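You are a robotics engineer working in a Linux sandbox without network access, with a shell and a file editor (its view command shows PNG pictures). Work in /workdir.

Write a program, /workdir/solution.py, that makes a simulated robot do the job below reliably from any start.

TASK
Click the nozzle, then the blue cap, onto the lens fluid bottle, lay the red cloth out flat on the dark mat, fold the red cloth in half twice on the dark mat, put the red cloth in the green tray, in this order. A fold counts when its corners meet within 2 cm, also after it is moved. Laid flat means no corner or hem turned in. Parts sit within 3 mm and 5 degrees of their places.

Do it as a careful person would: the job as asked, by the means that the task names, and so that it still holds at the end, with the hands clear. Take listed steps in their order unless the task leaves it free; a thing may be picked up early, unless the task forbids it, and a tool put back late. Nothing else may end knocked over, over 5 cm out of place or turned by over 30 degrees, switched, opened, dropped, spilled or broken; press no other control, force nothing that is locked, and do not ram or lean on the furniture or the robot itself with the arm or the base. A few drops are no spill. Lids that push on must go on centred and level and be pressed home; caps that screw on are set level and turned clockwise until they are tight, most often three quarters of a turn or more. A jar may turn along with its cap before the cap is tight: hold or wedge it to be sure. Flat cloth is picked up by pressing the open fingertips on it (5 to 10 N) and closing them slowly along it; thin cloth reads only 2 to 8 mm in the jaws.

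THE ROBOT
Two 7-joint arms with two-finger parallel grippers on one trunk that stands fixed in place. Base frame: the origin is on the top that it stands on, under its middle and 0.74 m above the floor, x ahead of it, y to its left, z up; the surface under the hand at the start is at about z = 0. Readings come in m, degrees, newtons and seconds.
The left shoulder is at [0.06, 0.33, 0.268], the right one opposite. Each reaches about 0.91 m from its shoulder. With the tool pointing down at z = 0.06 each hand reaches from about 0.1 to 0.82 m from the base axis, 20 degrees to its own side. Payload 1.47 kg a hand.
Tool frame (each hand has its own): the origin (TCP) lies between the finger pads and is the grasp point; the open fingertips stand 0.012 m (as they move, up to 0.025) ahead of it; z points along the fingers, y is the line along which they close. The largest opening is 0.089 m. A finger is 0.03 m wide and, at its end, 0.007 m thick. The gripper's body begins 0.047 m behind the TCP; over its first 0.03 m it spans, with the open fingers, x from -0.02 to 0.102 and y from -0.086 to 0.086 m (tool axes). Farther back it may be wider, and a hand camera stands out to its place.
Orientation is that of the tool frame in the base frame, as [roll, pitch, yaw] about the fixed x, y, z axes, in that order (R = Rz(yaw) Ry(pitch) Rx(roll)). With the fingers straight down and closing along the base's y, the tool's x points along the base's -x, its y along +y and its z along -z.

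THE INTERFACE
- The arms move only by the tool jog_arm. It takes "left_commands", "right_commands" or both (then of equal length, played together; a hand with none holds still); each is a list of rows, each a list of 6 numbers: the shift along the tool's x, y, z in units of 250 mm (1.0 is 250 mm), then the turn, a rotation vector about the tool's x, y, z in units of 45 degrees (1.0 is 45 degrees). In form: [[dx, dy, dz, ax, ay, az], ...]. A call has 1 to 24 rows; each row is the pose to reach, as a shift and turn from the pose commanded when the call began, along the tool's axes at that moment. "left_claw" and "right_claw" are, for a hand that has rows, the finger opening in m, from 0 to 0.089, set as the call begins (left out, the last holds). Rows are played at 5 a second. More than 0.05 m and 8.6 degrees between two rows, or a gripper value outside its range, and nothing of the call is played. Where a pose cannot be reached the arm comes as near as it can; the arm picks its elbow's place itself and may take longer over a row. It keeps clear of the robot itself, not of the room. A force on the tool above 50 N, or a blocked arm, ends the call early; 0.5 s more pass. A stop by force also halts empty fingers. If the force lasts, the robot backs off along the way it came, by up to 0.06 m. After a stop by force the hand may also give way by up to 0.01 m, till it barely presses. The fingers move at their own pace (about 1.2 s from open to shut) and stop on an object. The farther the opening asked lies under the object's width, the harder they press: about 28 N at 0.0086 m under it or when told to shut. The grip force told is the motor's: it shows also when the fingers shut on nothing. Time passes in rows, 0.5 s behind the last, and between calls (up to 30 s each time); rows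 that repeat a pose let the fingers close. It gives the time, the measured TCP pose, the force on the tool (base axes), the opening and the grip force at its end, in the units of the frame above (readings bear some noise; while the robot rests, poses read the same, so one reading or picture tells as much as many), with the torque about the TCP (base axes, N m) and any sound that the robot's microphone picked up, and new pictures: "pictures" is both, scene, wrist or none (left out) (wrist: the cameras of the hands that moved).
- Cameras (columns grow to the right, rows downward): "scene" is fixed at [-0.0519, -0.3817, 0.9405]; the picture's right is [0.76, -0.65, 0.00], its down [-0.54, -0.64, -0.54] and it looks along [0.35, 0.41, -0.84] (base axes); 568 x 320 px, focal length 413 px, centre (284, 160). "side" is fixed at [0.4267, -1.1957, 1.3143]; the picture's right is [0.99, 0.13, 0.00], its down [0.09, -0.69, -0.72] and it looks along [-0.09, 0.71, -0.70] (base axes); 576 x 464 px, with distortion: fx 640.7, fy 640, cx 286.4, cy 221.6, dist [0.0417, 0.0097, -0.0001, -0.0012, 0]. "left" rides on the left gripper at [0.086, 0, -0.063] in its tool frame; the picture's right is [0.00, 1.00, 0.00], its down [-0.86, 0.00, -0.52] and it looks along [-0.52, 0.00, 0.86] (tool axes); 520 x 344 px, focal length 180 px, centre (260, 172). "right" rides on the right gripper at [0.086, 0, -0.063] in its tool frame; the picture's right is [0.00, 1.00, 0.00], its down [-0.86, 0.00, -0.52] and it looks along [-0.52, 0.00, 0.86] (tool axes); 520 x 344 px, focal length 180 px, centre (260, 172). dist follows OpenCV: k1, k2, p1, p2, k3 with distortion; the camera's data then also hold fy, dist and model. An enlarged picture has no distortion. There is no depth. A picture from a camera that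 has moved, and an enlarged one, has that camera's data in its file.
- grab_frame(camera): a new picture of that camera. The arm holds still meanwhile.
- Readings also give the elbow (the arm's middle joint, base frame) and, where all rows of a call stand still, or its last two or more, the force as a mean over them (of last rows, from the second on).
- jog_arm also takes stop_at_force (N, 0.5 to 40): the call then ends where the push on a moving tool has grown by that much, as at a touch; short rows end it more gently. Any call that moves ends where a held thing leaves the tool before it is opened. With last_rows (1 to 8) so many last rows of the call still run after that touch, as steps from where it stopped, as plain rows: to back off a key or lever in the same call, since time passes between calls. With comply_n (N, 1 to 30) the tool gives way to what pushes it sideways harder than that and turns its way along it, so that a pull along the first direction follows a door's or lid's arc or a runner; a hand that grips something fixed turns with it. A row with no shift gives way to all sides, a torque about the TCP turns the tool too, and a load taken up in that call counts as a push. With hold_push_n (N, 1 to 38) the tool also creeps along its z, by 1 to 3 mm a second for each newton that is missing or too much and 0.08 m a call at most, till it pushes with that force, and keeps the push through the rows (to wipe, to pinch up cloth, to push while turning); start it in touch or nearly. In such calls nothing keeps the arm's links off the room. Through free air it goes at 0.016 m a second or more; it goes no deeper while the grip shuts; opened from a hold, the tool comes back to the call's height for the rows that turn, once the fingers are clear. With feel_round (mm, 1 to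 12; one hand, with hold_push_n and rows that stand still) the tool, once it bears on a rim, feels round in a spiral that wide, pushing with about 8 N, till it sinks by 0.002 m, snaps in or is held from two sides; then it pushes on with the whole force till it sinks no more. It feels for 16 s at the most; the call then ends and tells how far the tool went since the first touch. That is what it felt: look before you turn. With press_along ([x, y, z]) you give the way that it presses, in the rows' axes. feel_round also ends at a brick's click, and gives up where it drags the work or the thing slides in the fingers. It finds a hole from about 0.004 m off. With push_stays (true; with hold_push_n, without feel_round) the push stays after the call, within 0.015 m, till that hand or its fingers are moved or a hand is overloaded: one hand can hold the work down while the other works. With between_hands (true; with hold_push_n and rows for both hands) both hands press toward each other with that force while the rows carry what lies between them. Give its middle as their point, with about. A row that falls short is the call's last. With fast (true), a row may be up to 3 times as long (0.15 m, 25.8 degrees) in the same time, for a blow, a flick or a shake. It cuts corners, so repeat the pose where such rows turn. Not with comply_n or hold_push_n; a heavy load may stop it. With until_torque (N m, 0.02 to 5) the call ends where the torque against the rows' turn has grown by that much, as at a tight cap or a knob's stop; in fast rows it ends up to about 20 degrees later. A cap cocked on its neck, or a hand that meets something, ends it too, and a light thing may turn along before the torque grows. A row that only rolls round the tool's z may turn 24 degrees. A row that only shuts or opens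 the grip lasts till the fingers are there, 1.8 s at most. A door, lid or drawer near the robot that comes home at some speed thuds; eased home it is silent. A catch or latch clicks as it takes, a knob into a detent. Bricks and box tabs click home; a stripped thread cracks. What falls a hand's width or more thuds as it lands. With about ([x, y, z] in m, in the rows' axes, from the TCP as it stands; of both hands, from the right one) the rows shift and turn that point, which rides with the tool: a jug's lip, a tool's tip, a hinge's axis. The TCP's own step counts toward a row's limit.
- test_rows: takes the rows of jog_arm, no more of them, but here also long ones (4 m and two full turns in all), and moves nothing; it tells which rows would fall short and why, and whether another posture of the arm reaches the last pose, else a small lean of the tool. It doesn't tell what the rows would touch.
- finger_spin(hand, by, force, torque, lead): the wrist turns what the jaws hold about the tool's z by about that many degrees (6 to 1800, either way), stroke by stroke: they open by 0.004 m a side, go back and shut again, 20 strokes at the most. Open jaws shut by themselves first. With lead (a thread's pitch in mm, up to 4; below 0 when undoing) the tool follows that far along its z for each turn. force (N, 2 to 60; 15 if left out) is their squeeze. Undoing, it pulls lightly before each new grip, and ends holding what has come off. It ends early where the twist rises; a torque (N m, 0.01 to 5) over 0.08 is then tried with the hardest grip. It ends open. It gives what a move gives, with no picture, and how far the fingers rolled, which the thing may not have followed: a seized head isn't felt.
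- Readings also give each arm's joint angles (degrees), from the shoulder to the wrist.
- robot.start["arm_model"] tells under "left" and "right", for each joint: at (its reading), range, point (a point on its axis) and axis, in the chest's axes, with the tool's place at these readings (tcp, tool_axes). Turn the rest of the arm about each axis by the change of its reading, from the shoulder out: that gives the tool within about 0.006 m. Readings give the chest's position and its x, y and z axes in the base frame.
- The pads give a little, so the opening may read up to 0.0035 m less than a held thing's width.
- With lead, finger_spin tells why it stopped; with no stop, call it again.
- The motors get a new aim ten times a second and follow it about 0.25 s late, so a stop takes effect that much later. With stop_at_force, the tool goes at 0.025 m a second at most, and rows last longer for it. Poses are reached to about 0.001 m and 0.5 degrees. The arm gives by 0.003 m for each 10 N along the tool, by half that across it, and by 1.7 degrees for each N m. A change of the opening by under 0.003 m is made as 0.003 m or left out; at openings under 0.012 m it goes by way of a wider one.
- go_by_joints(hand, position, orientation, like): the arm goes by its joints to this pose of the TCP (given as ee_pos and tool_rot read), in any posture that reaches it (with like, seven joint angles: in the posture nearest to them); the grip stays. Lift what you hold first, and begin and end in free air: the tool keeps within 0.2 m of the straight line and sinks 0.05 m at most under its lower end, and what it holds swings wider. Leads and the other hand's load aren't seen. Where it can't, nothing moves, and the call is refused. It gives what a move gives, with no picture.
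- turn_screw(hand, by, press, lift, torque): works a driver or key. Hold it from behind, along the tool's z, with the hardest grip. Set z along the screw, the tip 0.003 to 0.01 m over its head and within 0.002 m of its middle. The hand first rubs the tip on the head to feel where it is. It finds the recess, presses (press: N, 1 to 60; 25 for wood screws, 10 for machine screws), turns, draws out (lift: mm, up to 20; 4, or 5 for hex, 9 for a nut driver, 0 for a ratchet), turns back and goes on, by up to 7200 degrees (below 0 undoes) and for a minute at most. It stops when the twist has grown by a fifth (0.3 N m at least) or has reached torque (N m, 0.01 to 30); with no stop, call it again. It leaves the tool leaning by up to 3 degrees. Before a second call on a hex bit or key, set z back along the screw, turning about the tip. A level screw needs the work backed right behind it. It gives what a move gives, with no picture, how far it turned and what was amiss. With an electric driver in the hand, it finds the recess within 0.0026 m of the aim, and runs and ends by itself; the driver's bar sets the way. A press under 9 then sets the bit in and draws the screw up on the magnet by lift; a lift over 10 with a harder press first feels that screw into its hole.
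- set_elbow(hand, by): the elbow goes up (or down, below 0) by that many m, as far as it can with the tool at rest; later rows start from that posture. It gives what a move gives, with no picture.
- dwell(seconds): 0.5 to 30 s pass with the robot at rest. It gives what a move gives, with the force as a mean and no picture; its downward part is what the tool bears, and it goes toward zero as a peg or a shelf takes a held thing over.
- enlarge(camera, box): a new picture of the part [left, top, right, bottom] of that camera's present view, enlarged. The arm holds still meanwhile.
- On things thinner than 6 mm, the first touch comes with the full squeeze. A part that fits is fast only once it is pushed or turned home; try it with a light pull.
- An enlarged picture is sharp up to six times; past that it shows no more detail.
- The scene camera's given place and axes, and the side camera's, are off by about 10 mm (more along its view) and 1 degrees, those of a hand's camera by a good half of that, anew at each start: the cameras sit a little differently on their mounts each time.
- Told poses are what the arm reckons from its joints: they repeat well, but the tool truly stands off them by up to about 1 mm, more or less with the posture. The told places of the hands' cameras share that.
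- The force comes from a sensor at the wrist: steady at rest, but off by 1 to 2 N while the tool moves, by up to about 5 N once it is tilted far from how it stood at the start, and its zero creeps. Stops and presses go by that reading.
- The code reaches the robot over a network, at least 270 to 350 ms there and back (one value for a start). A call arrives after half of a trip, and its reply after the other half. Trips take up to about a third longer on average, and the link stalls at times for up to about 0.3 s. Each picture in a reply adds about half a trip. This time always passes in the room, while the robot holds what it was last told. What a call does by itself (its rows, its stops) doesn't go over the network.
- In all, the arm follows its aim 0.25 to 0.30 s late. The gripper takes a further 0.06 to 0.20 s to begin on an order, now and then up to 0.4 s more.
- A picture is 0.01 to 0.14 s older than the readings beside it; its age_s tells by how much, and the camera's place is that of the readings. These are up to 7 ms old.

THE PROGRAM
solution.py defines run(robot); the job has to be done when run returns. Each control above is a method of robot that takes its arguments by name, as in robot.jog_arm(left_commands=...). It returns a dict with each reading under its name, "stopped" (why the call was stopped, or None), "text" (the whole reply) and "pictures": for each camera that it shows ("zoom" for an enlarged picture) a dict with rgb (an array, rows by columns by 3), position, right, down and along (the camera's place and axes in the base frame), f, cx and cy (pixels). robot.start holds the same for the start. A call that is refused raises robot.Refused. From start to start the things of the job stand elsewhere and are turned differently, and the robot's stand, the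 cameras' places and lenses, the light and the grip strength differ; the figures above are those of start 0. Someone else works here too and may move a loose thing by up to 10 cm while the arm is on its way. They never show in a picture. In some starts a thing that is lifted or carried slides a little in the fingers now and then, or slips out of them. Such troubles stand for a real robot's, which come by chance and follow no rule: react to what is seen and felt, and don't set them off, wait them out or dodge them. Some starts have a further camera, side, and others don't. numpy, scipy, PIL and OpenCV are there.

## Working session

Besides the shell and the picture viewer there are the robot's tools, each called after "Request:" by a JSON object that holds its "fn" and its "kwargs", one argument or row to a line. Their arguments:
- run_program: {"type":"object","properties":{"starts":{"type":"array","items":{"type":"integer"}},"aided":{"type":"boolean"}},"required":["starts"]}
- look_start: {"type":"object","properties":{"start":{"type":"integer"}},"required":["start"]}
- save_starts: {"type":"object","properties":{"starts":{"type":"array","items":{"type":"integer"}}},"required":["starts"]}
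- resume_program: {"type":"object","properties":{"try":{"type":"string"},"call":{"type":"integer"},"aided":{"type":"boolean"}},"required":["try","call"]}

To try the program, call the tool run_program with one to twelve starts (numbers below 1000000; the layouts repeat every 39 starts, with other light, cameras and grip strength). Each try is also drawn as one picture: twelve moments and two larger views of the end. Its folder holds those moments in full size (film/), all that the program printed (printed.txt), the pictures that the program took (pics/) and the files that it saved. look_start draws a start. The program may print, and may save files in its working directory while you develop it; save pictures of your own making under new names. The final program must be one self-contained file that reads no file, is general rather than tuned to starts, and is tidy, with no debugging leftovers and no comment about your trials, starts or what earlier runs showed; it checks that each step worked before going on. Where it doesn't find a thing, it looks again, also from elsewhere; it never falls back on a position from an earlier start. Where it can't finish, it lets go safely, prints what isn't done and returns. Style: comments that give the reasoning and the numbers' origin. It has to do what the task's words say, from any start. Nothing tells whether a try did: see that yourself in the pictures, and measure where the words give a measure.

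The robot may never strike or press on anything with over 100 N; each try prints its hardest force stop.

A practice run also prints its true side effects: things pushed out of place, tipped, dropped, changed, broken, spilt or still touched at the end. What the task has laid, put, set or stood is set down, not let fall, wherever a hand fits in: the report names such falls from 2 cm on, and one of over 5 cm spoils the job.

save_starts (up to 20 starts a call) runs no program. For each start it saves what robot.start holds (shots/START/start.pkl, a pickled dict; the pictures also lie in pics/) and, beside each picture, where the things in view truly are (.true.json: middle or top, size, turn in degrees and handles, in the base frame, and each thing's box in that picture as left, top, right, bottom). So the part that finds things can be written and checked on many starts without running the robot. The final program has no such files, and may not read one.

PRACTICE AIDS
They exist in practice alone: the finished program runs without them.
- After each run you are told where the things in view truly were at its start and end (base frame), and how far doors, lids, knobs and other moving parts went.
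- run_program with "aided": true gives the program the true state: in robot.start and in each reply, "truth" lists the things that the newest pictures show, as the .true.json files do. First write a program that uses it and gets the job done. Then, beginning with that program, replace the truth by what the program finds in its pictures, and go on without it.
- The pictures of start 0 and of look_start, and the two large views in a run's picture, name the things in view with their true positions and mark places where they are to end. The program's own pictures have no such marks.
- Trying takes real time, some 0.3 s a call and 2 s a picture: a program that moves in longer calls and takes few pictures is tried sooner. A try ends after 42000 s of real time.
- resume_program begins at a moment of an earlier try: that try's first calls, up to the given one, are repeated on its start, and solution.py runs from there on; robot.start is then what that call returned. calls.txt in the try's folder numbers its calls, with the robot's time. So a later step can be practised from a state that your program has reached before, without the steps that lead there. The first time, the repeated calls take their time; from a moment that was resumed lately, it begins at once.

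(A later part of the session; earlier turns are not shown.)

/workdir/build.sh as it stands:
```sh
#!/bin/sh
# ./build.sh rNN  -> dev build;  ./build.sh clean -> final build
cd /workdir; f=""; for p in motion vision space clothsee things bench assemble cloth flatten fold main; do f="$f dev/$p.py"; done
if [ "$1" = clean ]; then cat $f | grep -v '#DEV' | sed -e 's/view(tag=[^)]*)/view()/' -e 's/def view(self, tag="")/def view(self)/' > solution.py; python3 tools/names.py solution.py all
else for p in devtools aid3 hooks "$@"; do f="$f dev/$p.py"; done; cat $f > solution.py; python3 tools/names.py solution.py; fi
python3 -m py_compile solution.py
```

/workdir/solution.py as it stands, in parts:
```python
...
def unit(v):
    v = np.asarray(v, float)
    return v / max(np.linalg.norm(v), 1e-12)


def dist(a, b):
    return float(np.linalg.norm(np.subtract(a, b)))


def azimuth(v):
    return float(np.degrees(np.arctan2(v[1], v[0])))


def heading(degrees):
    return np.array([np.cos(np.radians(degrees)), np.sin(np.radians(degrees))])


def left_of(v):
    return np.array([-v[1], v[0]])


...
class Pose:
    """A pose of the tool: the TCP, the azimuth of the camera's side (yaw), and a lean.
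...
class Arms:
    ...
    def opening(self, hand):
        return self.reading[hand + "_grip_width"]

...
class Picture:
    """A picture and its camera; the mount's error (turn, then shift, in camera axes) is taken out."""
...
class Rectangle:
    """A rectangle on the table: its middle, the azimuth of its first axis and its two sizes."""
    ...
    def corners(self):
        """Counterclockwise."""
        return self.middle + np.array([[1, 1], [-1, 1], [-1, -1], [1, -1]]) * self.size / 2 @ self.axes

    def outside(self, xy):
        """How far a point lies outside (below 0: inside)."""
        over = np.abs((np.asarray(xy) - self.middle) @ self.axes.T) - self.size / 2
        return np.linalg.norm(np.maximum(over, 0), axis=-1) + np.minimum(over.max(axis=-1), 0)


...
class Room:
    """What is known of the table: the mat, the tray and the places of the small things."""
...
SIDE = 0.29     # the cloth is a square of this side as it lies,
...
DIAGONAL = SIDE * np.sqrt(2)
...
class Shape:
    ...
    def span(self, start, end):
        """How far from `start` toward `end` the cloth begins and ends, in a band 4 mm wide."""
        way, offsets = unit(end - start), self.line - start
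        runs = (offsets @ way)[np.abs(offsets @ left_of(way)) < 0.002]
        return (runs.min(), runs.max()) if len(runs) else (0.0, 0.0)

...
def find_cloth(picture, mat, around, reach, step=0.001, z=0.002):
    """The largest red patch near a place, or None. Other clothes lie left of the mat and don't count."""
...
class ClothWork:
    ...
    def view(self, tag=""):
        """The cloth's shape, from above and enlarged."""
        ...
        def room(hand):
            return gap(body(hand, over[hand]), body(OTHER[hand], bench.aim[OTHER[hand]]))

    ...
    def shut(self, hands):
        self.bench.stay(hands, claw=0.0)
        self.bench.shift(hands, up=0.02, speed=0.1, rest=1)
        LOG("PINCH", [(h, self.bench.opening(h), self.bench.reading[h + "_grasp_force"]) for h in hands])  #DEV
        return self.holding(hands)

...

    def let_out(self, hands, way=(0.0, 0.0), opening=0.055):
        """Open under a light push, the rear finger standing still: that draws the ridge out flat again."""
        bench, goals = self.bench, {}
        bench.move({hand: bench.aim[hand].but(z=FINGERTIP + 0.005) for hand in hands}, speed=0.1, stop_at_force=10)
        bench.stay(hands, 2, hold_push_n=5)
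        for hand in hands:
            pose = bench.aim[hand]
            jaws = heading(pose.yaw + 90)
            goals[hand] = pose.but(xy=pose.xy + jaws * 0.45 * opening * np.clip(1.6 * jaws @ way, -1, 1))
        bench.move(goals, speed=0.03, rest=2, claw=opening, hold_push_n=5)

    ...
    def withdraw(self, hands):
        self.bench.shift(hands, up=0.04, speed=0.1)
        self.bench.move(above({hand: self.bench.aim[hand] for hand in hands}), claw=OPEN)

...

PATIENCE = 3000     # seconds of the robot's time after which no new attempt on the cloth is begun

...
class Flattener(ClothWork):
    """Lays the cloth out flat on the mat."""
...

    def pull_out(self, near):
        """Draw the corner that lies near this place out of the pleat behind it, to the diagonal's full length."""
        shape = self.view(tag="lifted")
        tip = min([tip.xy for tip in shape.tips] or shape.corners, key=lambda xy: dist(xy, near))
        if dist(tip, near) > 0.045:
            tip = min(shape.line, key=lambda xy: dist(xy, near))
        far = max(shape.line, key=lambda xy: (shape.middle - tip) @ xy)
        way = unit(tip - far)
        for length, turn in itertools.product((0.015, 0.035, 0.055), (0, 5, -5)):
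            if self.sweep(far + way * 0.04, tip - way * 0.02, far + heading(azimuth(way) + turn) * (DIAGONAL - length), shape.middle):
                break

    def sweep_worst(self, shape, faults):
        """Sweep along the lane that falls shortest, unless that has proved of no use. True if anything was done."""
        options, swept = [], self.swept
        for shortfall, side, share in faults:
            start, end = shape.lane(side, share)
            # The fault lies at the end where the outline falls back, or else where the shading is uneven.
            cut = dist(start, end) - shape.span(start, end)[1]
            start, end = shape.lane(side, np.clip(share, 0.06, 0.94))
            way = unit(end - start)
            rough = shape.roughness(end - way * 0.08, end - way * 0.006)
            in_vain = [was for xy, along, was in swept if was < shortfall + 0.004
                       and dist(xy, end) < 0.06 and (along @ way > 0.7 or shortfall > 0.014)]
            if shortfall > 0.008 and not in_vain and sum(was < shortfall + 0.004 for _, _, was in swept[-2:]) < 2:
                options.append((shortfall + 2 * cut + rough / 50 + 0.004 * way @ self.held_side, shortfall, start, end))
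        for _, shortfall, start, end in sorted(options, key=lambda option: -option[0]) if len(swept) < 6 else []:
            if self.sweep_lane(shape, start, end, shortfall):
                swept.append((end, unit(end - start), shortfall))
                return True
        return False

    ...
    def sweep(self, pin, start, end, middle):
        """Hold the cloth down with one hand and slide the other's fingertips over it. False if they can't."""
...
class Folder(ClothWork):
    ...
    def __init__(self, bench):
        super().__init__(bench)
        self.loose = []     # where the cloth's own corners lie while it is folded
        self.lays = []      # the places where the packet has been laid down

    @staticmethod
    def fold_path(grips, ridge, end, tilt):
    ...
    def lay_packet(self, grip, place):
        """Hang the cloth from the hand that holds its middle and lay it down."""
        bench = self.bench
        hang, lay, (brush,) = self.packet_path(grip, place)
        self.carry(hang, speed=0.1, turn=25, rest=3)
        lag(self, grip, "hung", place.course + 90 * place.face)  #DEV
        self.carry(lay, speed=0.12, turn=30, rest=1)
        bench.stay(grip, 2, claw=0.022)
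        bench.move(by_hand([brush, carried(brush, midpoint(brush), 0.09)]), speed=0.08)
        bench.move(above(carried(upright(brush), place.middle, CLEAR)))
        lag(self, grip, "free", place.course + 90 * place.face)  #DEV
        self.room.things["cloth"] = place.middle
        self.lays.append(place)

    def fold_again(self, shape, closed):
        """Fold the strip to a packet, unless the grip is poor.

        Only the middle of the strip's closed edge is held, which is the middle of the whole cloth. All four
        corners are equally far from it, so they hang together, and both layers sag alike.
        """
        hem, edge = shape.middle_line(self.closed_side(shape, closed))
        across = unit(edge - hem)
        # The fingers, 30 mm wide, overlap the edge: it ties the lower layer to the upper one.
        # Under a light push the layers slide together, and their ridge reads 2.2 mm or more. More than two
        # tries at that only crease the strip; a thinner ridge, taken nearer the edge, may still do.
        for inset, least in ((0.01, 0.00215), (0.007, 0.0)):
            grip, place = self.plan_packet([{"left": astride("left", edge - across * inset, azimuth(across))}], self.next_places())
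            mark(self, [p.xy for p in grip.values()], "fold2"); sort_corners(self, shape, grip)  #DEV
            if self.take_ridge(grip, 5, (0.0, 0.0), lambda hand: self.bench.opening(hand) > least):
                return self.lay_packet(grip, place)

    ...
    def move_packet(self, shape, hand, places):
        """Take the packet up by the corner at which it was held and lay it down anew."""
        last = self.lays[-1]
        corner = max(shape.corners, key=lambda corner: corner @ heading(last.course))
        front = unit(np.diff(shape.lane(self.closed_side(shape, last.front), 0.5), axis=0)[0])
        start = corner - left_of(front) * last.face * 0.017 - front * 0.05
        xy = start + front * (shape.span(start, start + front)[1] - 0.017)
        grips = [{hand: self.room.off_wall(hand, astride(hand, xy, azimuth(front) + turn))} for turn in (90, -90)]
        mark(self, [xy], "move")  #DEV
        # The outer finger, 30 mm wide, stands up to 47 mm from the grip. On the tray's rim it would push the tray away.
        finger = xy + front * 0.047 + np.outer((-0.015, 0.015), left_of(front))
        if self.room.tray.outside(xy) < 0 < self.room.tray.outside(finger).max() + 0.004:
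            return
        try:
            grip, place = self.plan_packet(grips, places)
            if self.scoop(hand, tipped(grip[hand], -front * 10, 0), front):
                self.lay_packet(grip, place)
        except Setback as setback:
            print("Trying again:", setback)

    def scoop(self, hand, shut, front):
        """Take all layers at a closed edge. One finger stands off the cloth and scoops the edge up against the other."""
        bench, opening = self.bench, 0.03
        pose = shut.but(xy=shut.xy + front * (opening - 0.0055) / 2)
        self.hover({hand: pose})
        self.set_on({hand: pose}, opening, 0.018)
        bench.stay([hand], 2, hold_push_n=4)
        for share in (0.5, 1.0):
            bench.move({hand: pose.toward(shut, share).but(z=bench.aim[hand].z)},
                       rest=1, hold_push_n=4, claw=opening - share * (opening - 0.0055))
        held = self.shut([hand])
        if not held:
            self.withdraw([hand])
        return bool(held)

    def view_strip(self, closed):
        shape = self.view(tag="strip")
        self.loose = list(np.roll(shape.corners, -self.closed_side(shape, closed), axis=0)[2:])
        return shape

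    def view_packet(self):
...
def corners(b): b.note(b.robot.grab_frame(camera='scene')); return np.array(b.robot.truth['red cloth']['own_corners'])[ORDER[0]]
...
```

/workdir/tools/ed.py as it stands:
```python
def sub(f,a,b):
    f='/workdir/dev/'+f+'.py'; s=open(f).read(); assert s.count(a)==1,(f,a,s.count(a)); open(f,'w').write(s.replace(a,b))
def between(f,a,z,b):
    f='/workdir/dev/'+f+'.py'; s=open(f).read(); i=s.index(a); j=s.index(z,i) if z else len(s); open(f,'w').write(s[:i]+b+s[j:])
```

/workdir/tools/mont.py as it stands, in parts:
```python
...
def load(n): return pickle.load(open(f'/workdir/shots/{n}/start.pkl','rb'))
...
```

View /workdir/views/s.png

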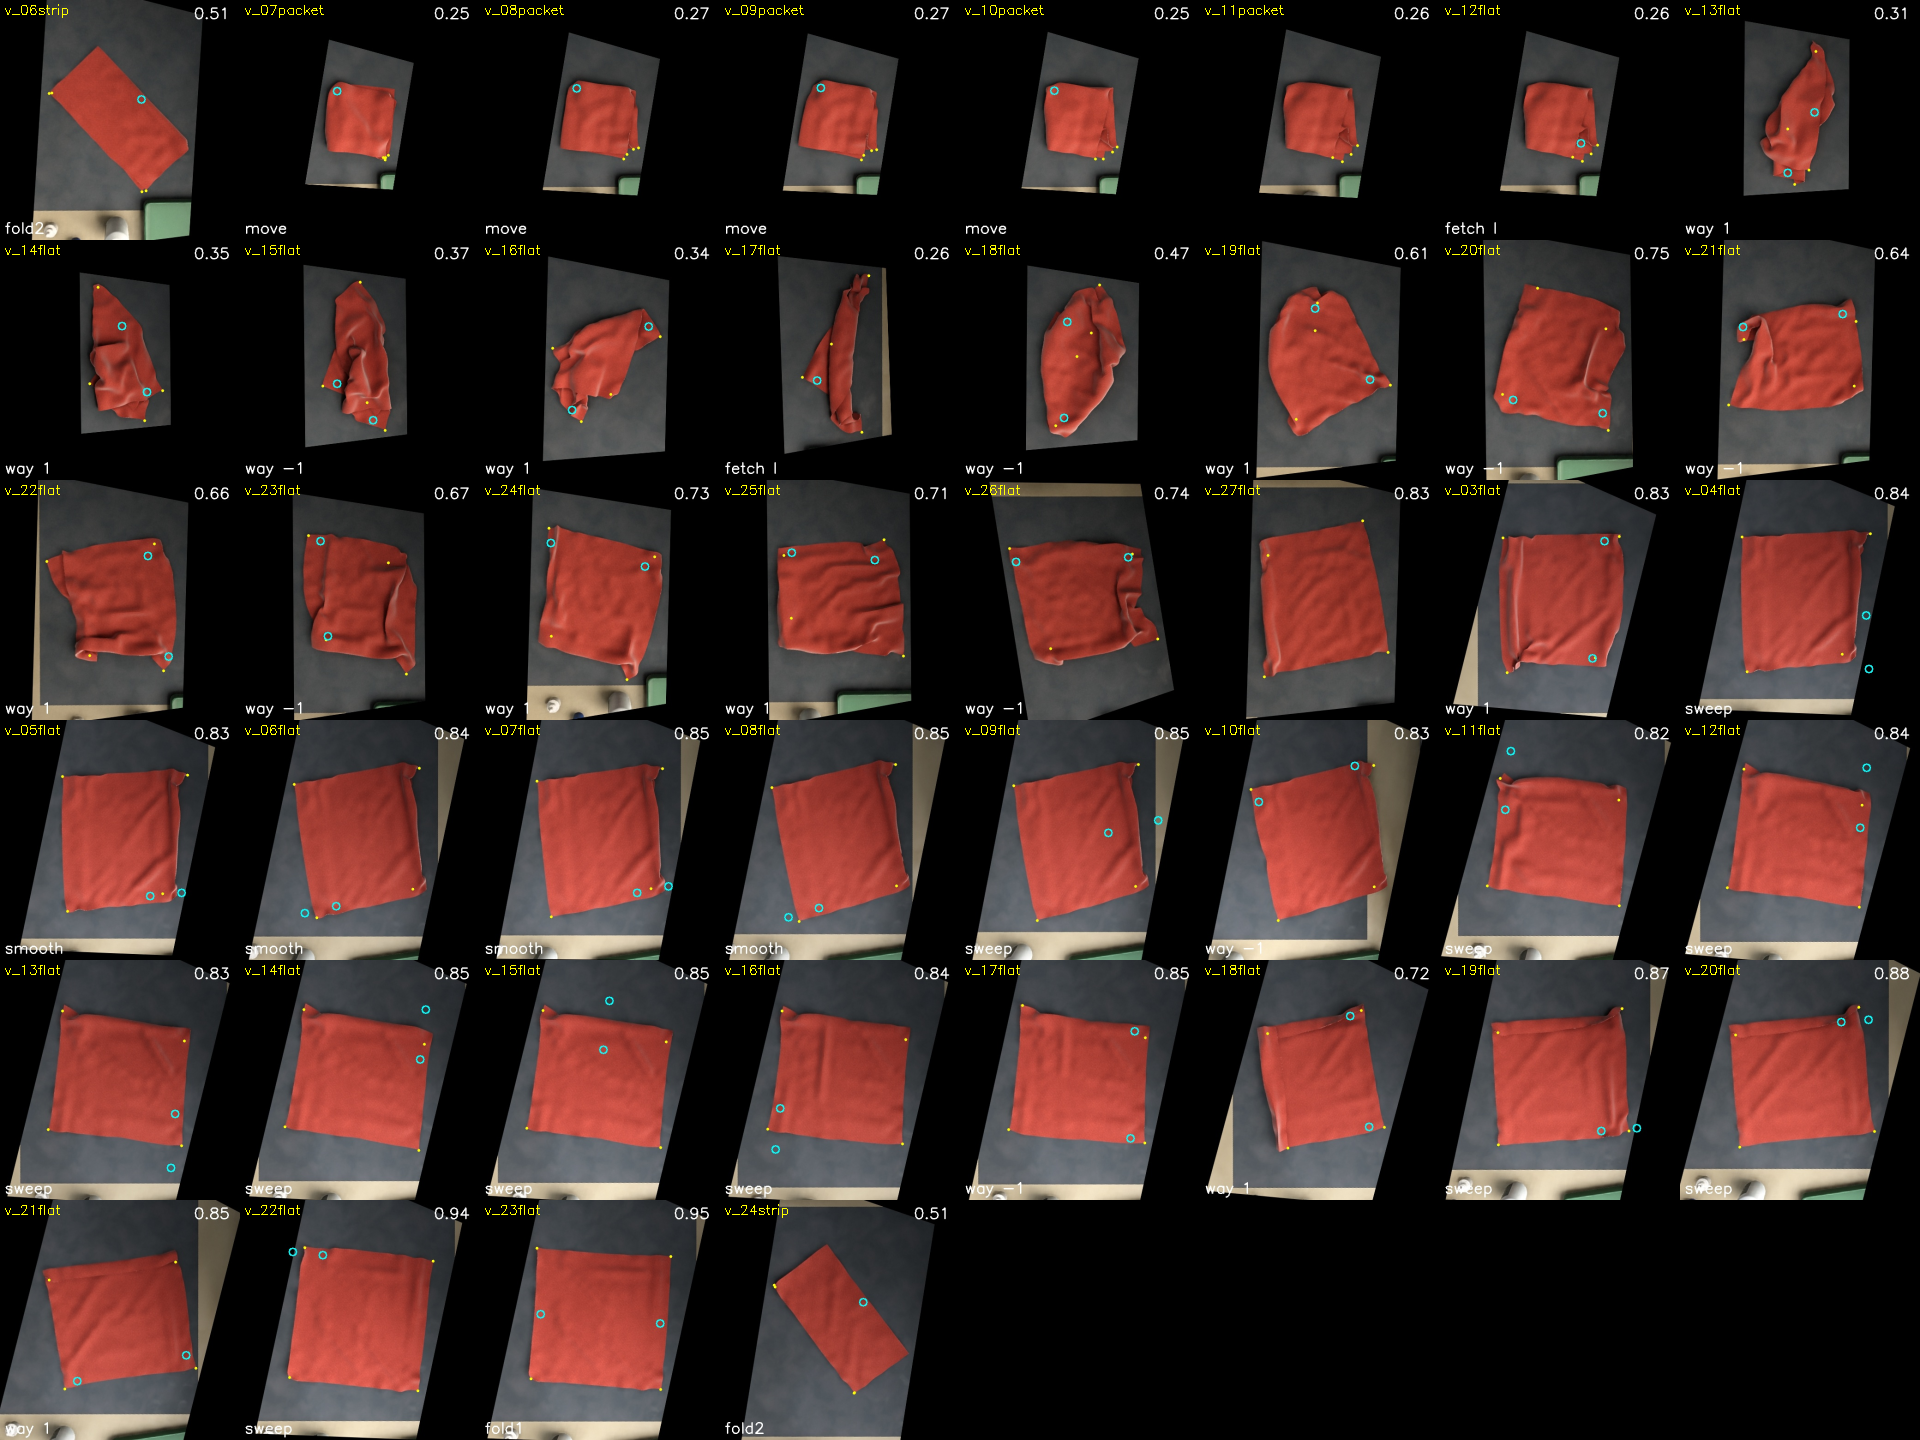

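```bash
cd /workdir && cat > /tmp/e.py <<'EOF'
exec(open('/workdir/tools/ed.py').read())
between('flatten','    def pull_out(self, near):','    def sweep_worst(','''    def pull_out(self, near):
        """Draw the diagonal from the corner near this place to its full length, by the end that brings the cloth nearer home."""
        shape = self.view(tag="lifted")
        tip = min([tip.xy for tip in shape.tips] or shape.corners, key=lambda xy: dist(xy, near))
        if dist(tip, near) > 0.045:
            tip = min(shape.line, key=lambda xy: dist(xy, near))
        far, pulls = max(shape.line, key=lambda xy: (shape.middle - tip) @ xy), []
        for (a, b), short, turn in itertools.product(((far, tip), (tip, far)), (0.015, 0.035), (0, 5, -5)):
            way = unit(b - a)
            end = a + heading(azimuth(way) + turn) * (DIAGONAL - short)
            if self.room.mat.outside(end) < 0:
                pulls.append((dist((a + end) / 2, self.place) + 5 * short + abs(turn) / 100, a + way * 0.025, b - way * 0.02, end))
        for _, *pull in sorted(pulls, key=lambda pull: pull[0]):
            if self.sweep(*pull, shape.middle):
                break

''')
sub('flatten','''        return self.sweep(*(start + way * run for run in (pin, begin, min(SIDE + 0.012, length + 0.07))), shape.middle) \\
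''','''        stop = min(SIDE + 0.012, length + 0.07)
        # Other clothes lie some 3 cm left of the mat.
        if (start + way * stop)[1] > self.room.mat.corners()[:, 1].max() + 0.012:
            return False
        return self.sweep(*(start + way * run for run in (pin, begin, stop)), shape.middle) \\
''')
sub('fold','''        # Under a light push the layers slide together, and their ridge reads 2.2 mm or more. More than two
        # tries at that only crease the strip; a thinner ridge, taken nearer the edge, may still do.
        for inset, least in ((0.01, 0.00215), (0.007, 0.0)):
''','''        # Under a light push the layers slide together. More than two tries at getting both only crease
        # the strip; the top layer alone, taken nearer the edge, may still do.
        for inset, is_good in ((0.01, self.holds_layers), (0.007, lambda hand: True)):
''')
sub('fold','(0.0, 0.0), lambda hand: self.bench.opening(hand) > least):','(0.0, 0.0), is_good):')
sub('cloth','''    def let_out(self''','''    def holds_layers(self, hand):
        return self.bench.opening(hand) > 1.07 * self.room.ridge

    def let_out(self''')
sub('fold','''        self.lays = []      # the places where the packet has been laid down
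''','''        self.lays = []      # the places where the packet has been laid down
        self.misses = 0     # how often the packet could not be taken up as it lies now
''')
sub('fold','''        self.lays.append(place)
''','''        self.lays.append(place)
        self.misses = 0
''')
sub('fold','''        start = corner - left_of(front) * last.face * 0.017 - front * 0.05
        xy = start + front * (shape.span(start, start + front)[1] - 0.017)
''','''        # The fingers stand just inside the corner, and farther in if the lower layers don't reach it.
        inset = 0.017 + 0.007 * min(self.misses, 2)
        start = corner - left_of(front) * last.face * inset - front * 0.05
        xy = start + front * (shape.span(start, start + front)[1] - 0.017)
''')
sub('fold','''        held = self.shut([hand])
        if not held:
            self.withdraw([hand])
        return bool(held)
''','''        held = self.shut([hand])
        # Hung from its top layer alone, the packet would fan out.
        if self.holds_layers(hand):
            return True
        if held:
            self.let_out([hand], front, opening)
        self.withdraw([hand])
        self.misses += 1
        return False
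''')
sub('flatten','PATIENCE = 3000 ','PATIENCE = 2300 ')
EOF
python3 /tmp/e.py && ./build.sh clean && wc solution.py && grep -n -i "start [0-9]\|trial\|earlier run\|LOG(\|OUT\.\|truth\|open(" solution.py; grep -c "snap" runs/109_start58/log.txt; grep -h "DONE" runs/109_start58/log.txt | cut -c1-200; grep -n "class Rectangle" -A32 solution.py; grep -n "self.room.mat =" -B3 -A3 solution.py
cat > /tmp/t.py <<'EOF'
import sys,pickle,re,types; sys.path.insert(0,'/workdir')
import numpy as np, solution as S
# dry run of the changed routines on stored views
for run in ('117_start93','117_start97'):
    log=open(f'/workdir/runs/{run}/log.txt').read(); r=S.Room()
    l=[l for l in log.split('\n') if l.startswith('CALIB')][-1]; mid=np.array(re.findall(r'\[([^\]]*)\]',l)[0].split(),float); r.mat=S.Rectangle(mid,0,(.45,.5))
    l=[l for l in log.split('\n') if l.startswith('TRAY')][0]; r.tray=S.Rectangle(np.array(re.findall(r'\[([^\]]*)\]',l)[0].split(),float),float(l.split(']')[1].split()[0]),(.222,.222))
    r.things['bottle']=np.array([.17,-.15])
    b=types.SimpleNamespace(room=r,parking={'left':S.Pose((0.26,max(0.48,mid[1]+0.36)),0.28,10),'right':S.Pose((0.33,-0.38),0.3,0)})
    f=S.Flattener(b)
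    for d in pickle.load(open(f'/workdir/runs/{run}/data.pkl','rb')):
        if d['tag']!='lifted': continue
        sh=S.find_cloth(S.Picture(d['pic'],d['mount']),r.mat,d['mid'],0.26); f.view=lambda:sh
        class Go(Exception): pass
        def over(p): raise Go({h:q.xy.round(3) for h,q in p.items()})
        f.get_over=over; old=S.Flattener.sweep; seen=[]
        f.sweep=lambda *a:(seen.append([x.round(3) for x in a[:3]]),old(f,*a))[1]
        C=np.array(d['truth']['own_corners'])[:,:2]; near=min(C,key=lambda c:S.dist(c,sh.middle))
        try: f.pull_out(near); print(run,d['n'],'none',len(seen))
        except Go as g: print(run,d['n'],len(seen),seen[-1],'place',f.place)
EOF
python3 /tmp/t.py
```

```text
  2519  16940 136118 solution.py
239:    """A picture and its camera; the mount's error (turn, then shift, in camera axes) is taken out."""
288:            self.blurred[blur] = cv2.GaussianBlur(np.log(self.rgb.astype(np.float32) + 12), (0, 0), blur)
704:        light = np.log(self.plan.sample(np.linspace(start, end, 30)[None])[0, :, 0] + 5)
803:    def is_open(self, picture, waist, axis):
852:            spots.append((abs(np.log(thick)) + abs(np.log(wide / 1.05)),
968:            # The walls behind the mat and to its left leave no room to look from farther out.
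1072:                axis = axis * np.sign(facing) * (-1 if part.is_open(close, waist, axis * np.sign(facing)) else 1)
1135:        The camera then stands alike to every part, so what error its mount still has cancels out.
1709:                elif not self.lies_open(shape):
1718:    def lies_open(self, shape):
1903:        to 0.04 m farther than it is long, as the mat allows, pulls pleats out. The hands land moving a little
2289:        that it has got on touching down. The rim combs that out.
2399:        # Hung from its top layer alone, the packet would fan out.
11
CHECK DONE snaps 1 B [ 0.21  -0.084] 0 ([0.0, 0.0, 81.0], 0) ([-145.0, 7.0, 10.0], 0)
CHECK DONE snaps 2 B [ 0.206 -0.084] 0 ([0.0, 0.0, 81.0], 0) ([0.0, 0.0, 89.0], 0)
331:class Rectangle:
332-    """A rectangle on the table: its middle, the azimuth of its first axis and its two sizes."""
333-
334-    def __init__(self, middle, yaw, size):
335-        self.middle, self.yaw, self.size = np.array(middle, float), float(yaw), np.array(size, float)
336-        self.axes = np.array([heading(yaw), heading(yaw + 90)])
337-
338-    @staticmethod
339-    def around(points):
340-        middle, size, yaw = cv2.minAreaRect((np.asarray(points) * 1000).astype(np.float32))
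341-        quarter_turns = round(yaw / 90)
342-        return Rectangle(np.array(middle) / 1000, yaw - 90 * quarter_turns,
343-                         np.roll(size, quarter_turns) / 1000)
344-
345-    def corners(self):
346-        """Counterclockwise."""
347-        return self.middle + np.array([[1, 1], [-1, 1], [-1, -1], [1, -1]]) * self.size / 2 @ self.axes
348-
349-    def outside(self, xy):
350-        """How far a point lies outside (below 0: inside)."""
351-        over = np.abs((np.asarray(xy) - self.middle) @ self.axes.T) - self.size / 2
352-        return np.linalg.norm(np.maximum(over, 0), axis=-1) + np.minimum(over.max(axis=-1), 0)
353-
354-
355-def warmth(rgb):
356-    """Red against blue, free of brightness: about 0.1 on the wooden table, below 0 on the mat."""
357-    return (rgb[..., 0] - rgb[..., 2]) / (rgb.sum(axis=-1) + 10)
358-
359-
360-def greenness(rgb):
361-    return (rgb[..., 1] - np.maximum(rgb[..., 0], rgb[..., 2])) / (rgb.sum(axis=-1) + 10)
362-
363-
984-            if mat is not None:
985-                mounts, mat, error = calibrate(views, mat)
986-                if error < 0.6 and dist(mat.size, MAT_SIZE) < 0.015:
987:                    self.mounts, self.room.mat = mounts, mat
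988-                    self.parking["left"] = Pose((0.26, max(0.48, mat.middle[1] + 0.36)), 0.28, 10)
989-                    return self.find_tray()
990-        raise Failed("the dark mat is nowhere in sight")
117_start93 15 1 [array([0.249, 0.317]), array([0.46 , 0.087]), array([0.499, 0.044])] place [0.41 0.16]
117_start93 17 1 [array([0.228, 0.302]), array([0.407, 0.139]), array([0.502, 0.053])] place [0.41 0.16]
117_start93 21 1 [array([0.291, 0.249]), array([0.493, 0.086]), array([0.579, 0.016])] place [0.41 0.16]
117_start97 8 1 [array([0.581, 0.022]), array([0.339, 0.235]), array([0.303, 0.266])] place [0.41   0.1505]
117_start97 10 1 [array([0.59 , 0.016]), array([0.381, 0.193]), array([0.307, 0.255])] place [0.41   0.1505]
117_start97 30 1 [array([0.532, 0.243]), array([0.348, 0.06 ]), array([ 0.269, -0.018])] place [0.41   0.1505]
```

```bash
cd /workdir && cat > /tmp/e.py <<'EOF'
exec(open('/workdir/tools/ed.py').read())
sub('cloth','''    def holds_layers(self, hand):
''','''    def holds_layers(self, hand):
        # Squeezed hard, a ridge of two layers may read only a tenth more than that of one.
''')
EOF
python3 /tmp/e.py && ./build.sh clean && cp solution.py /workdir/dev/clean_B.py
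```

```text
(no output)
```

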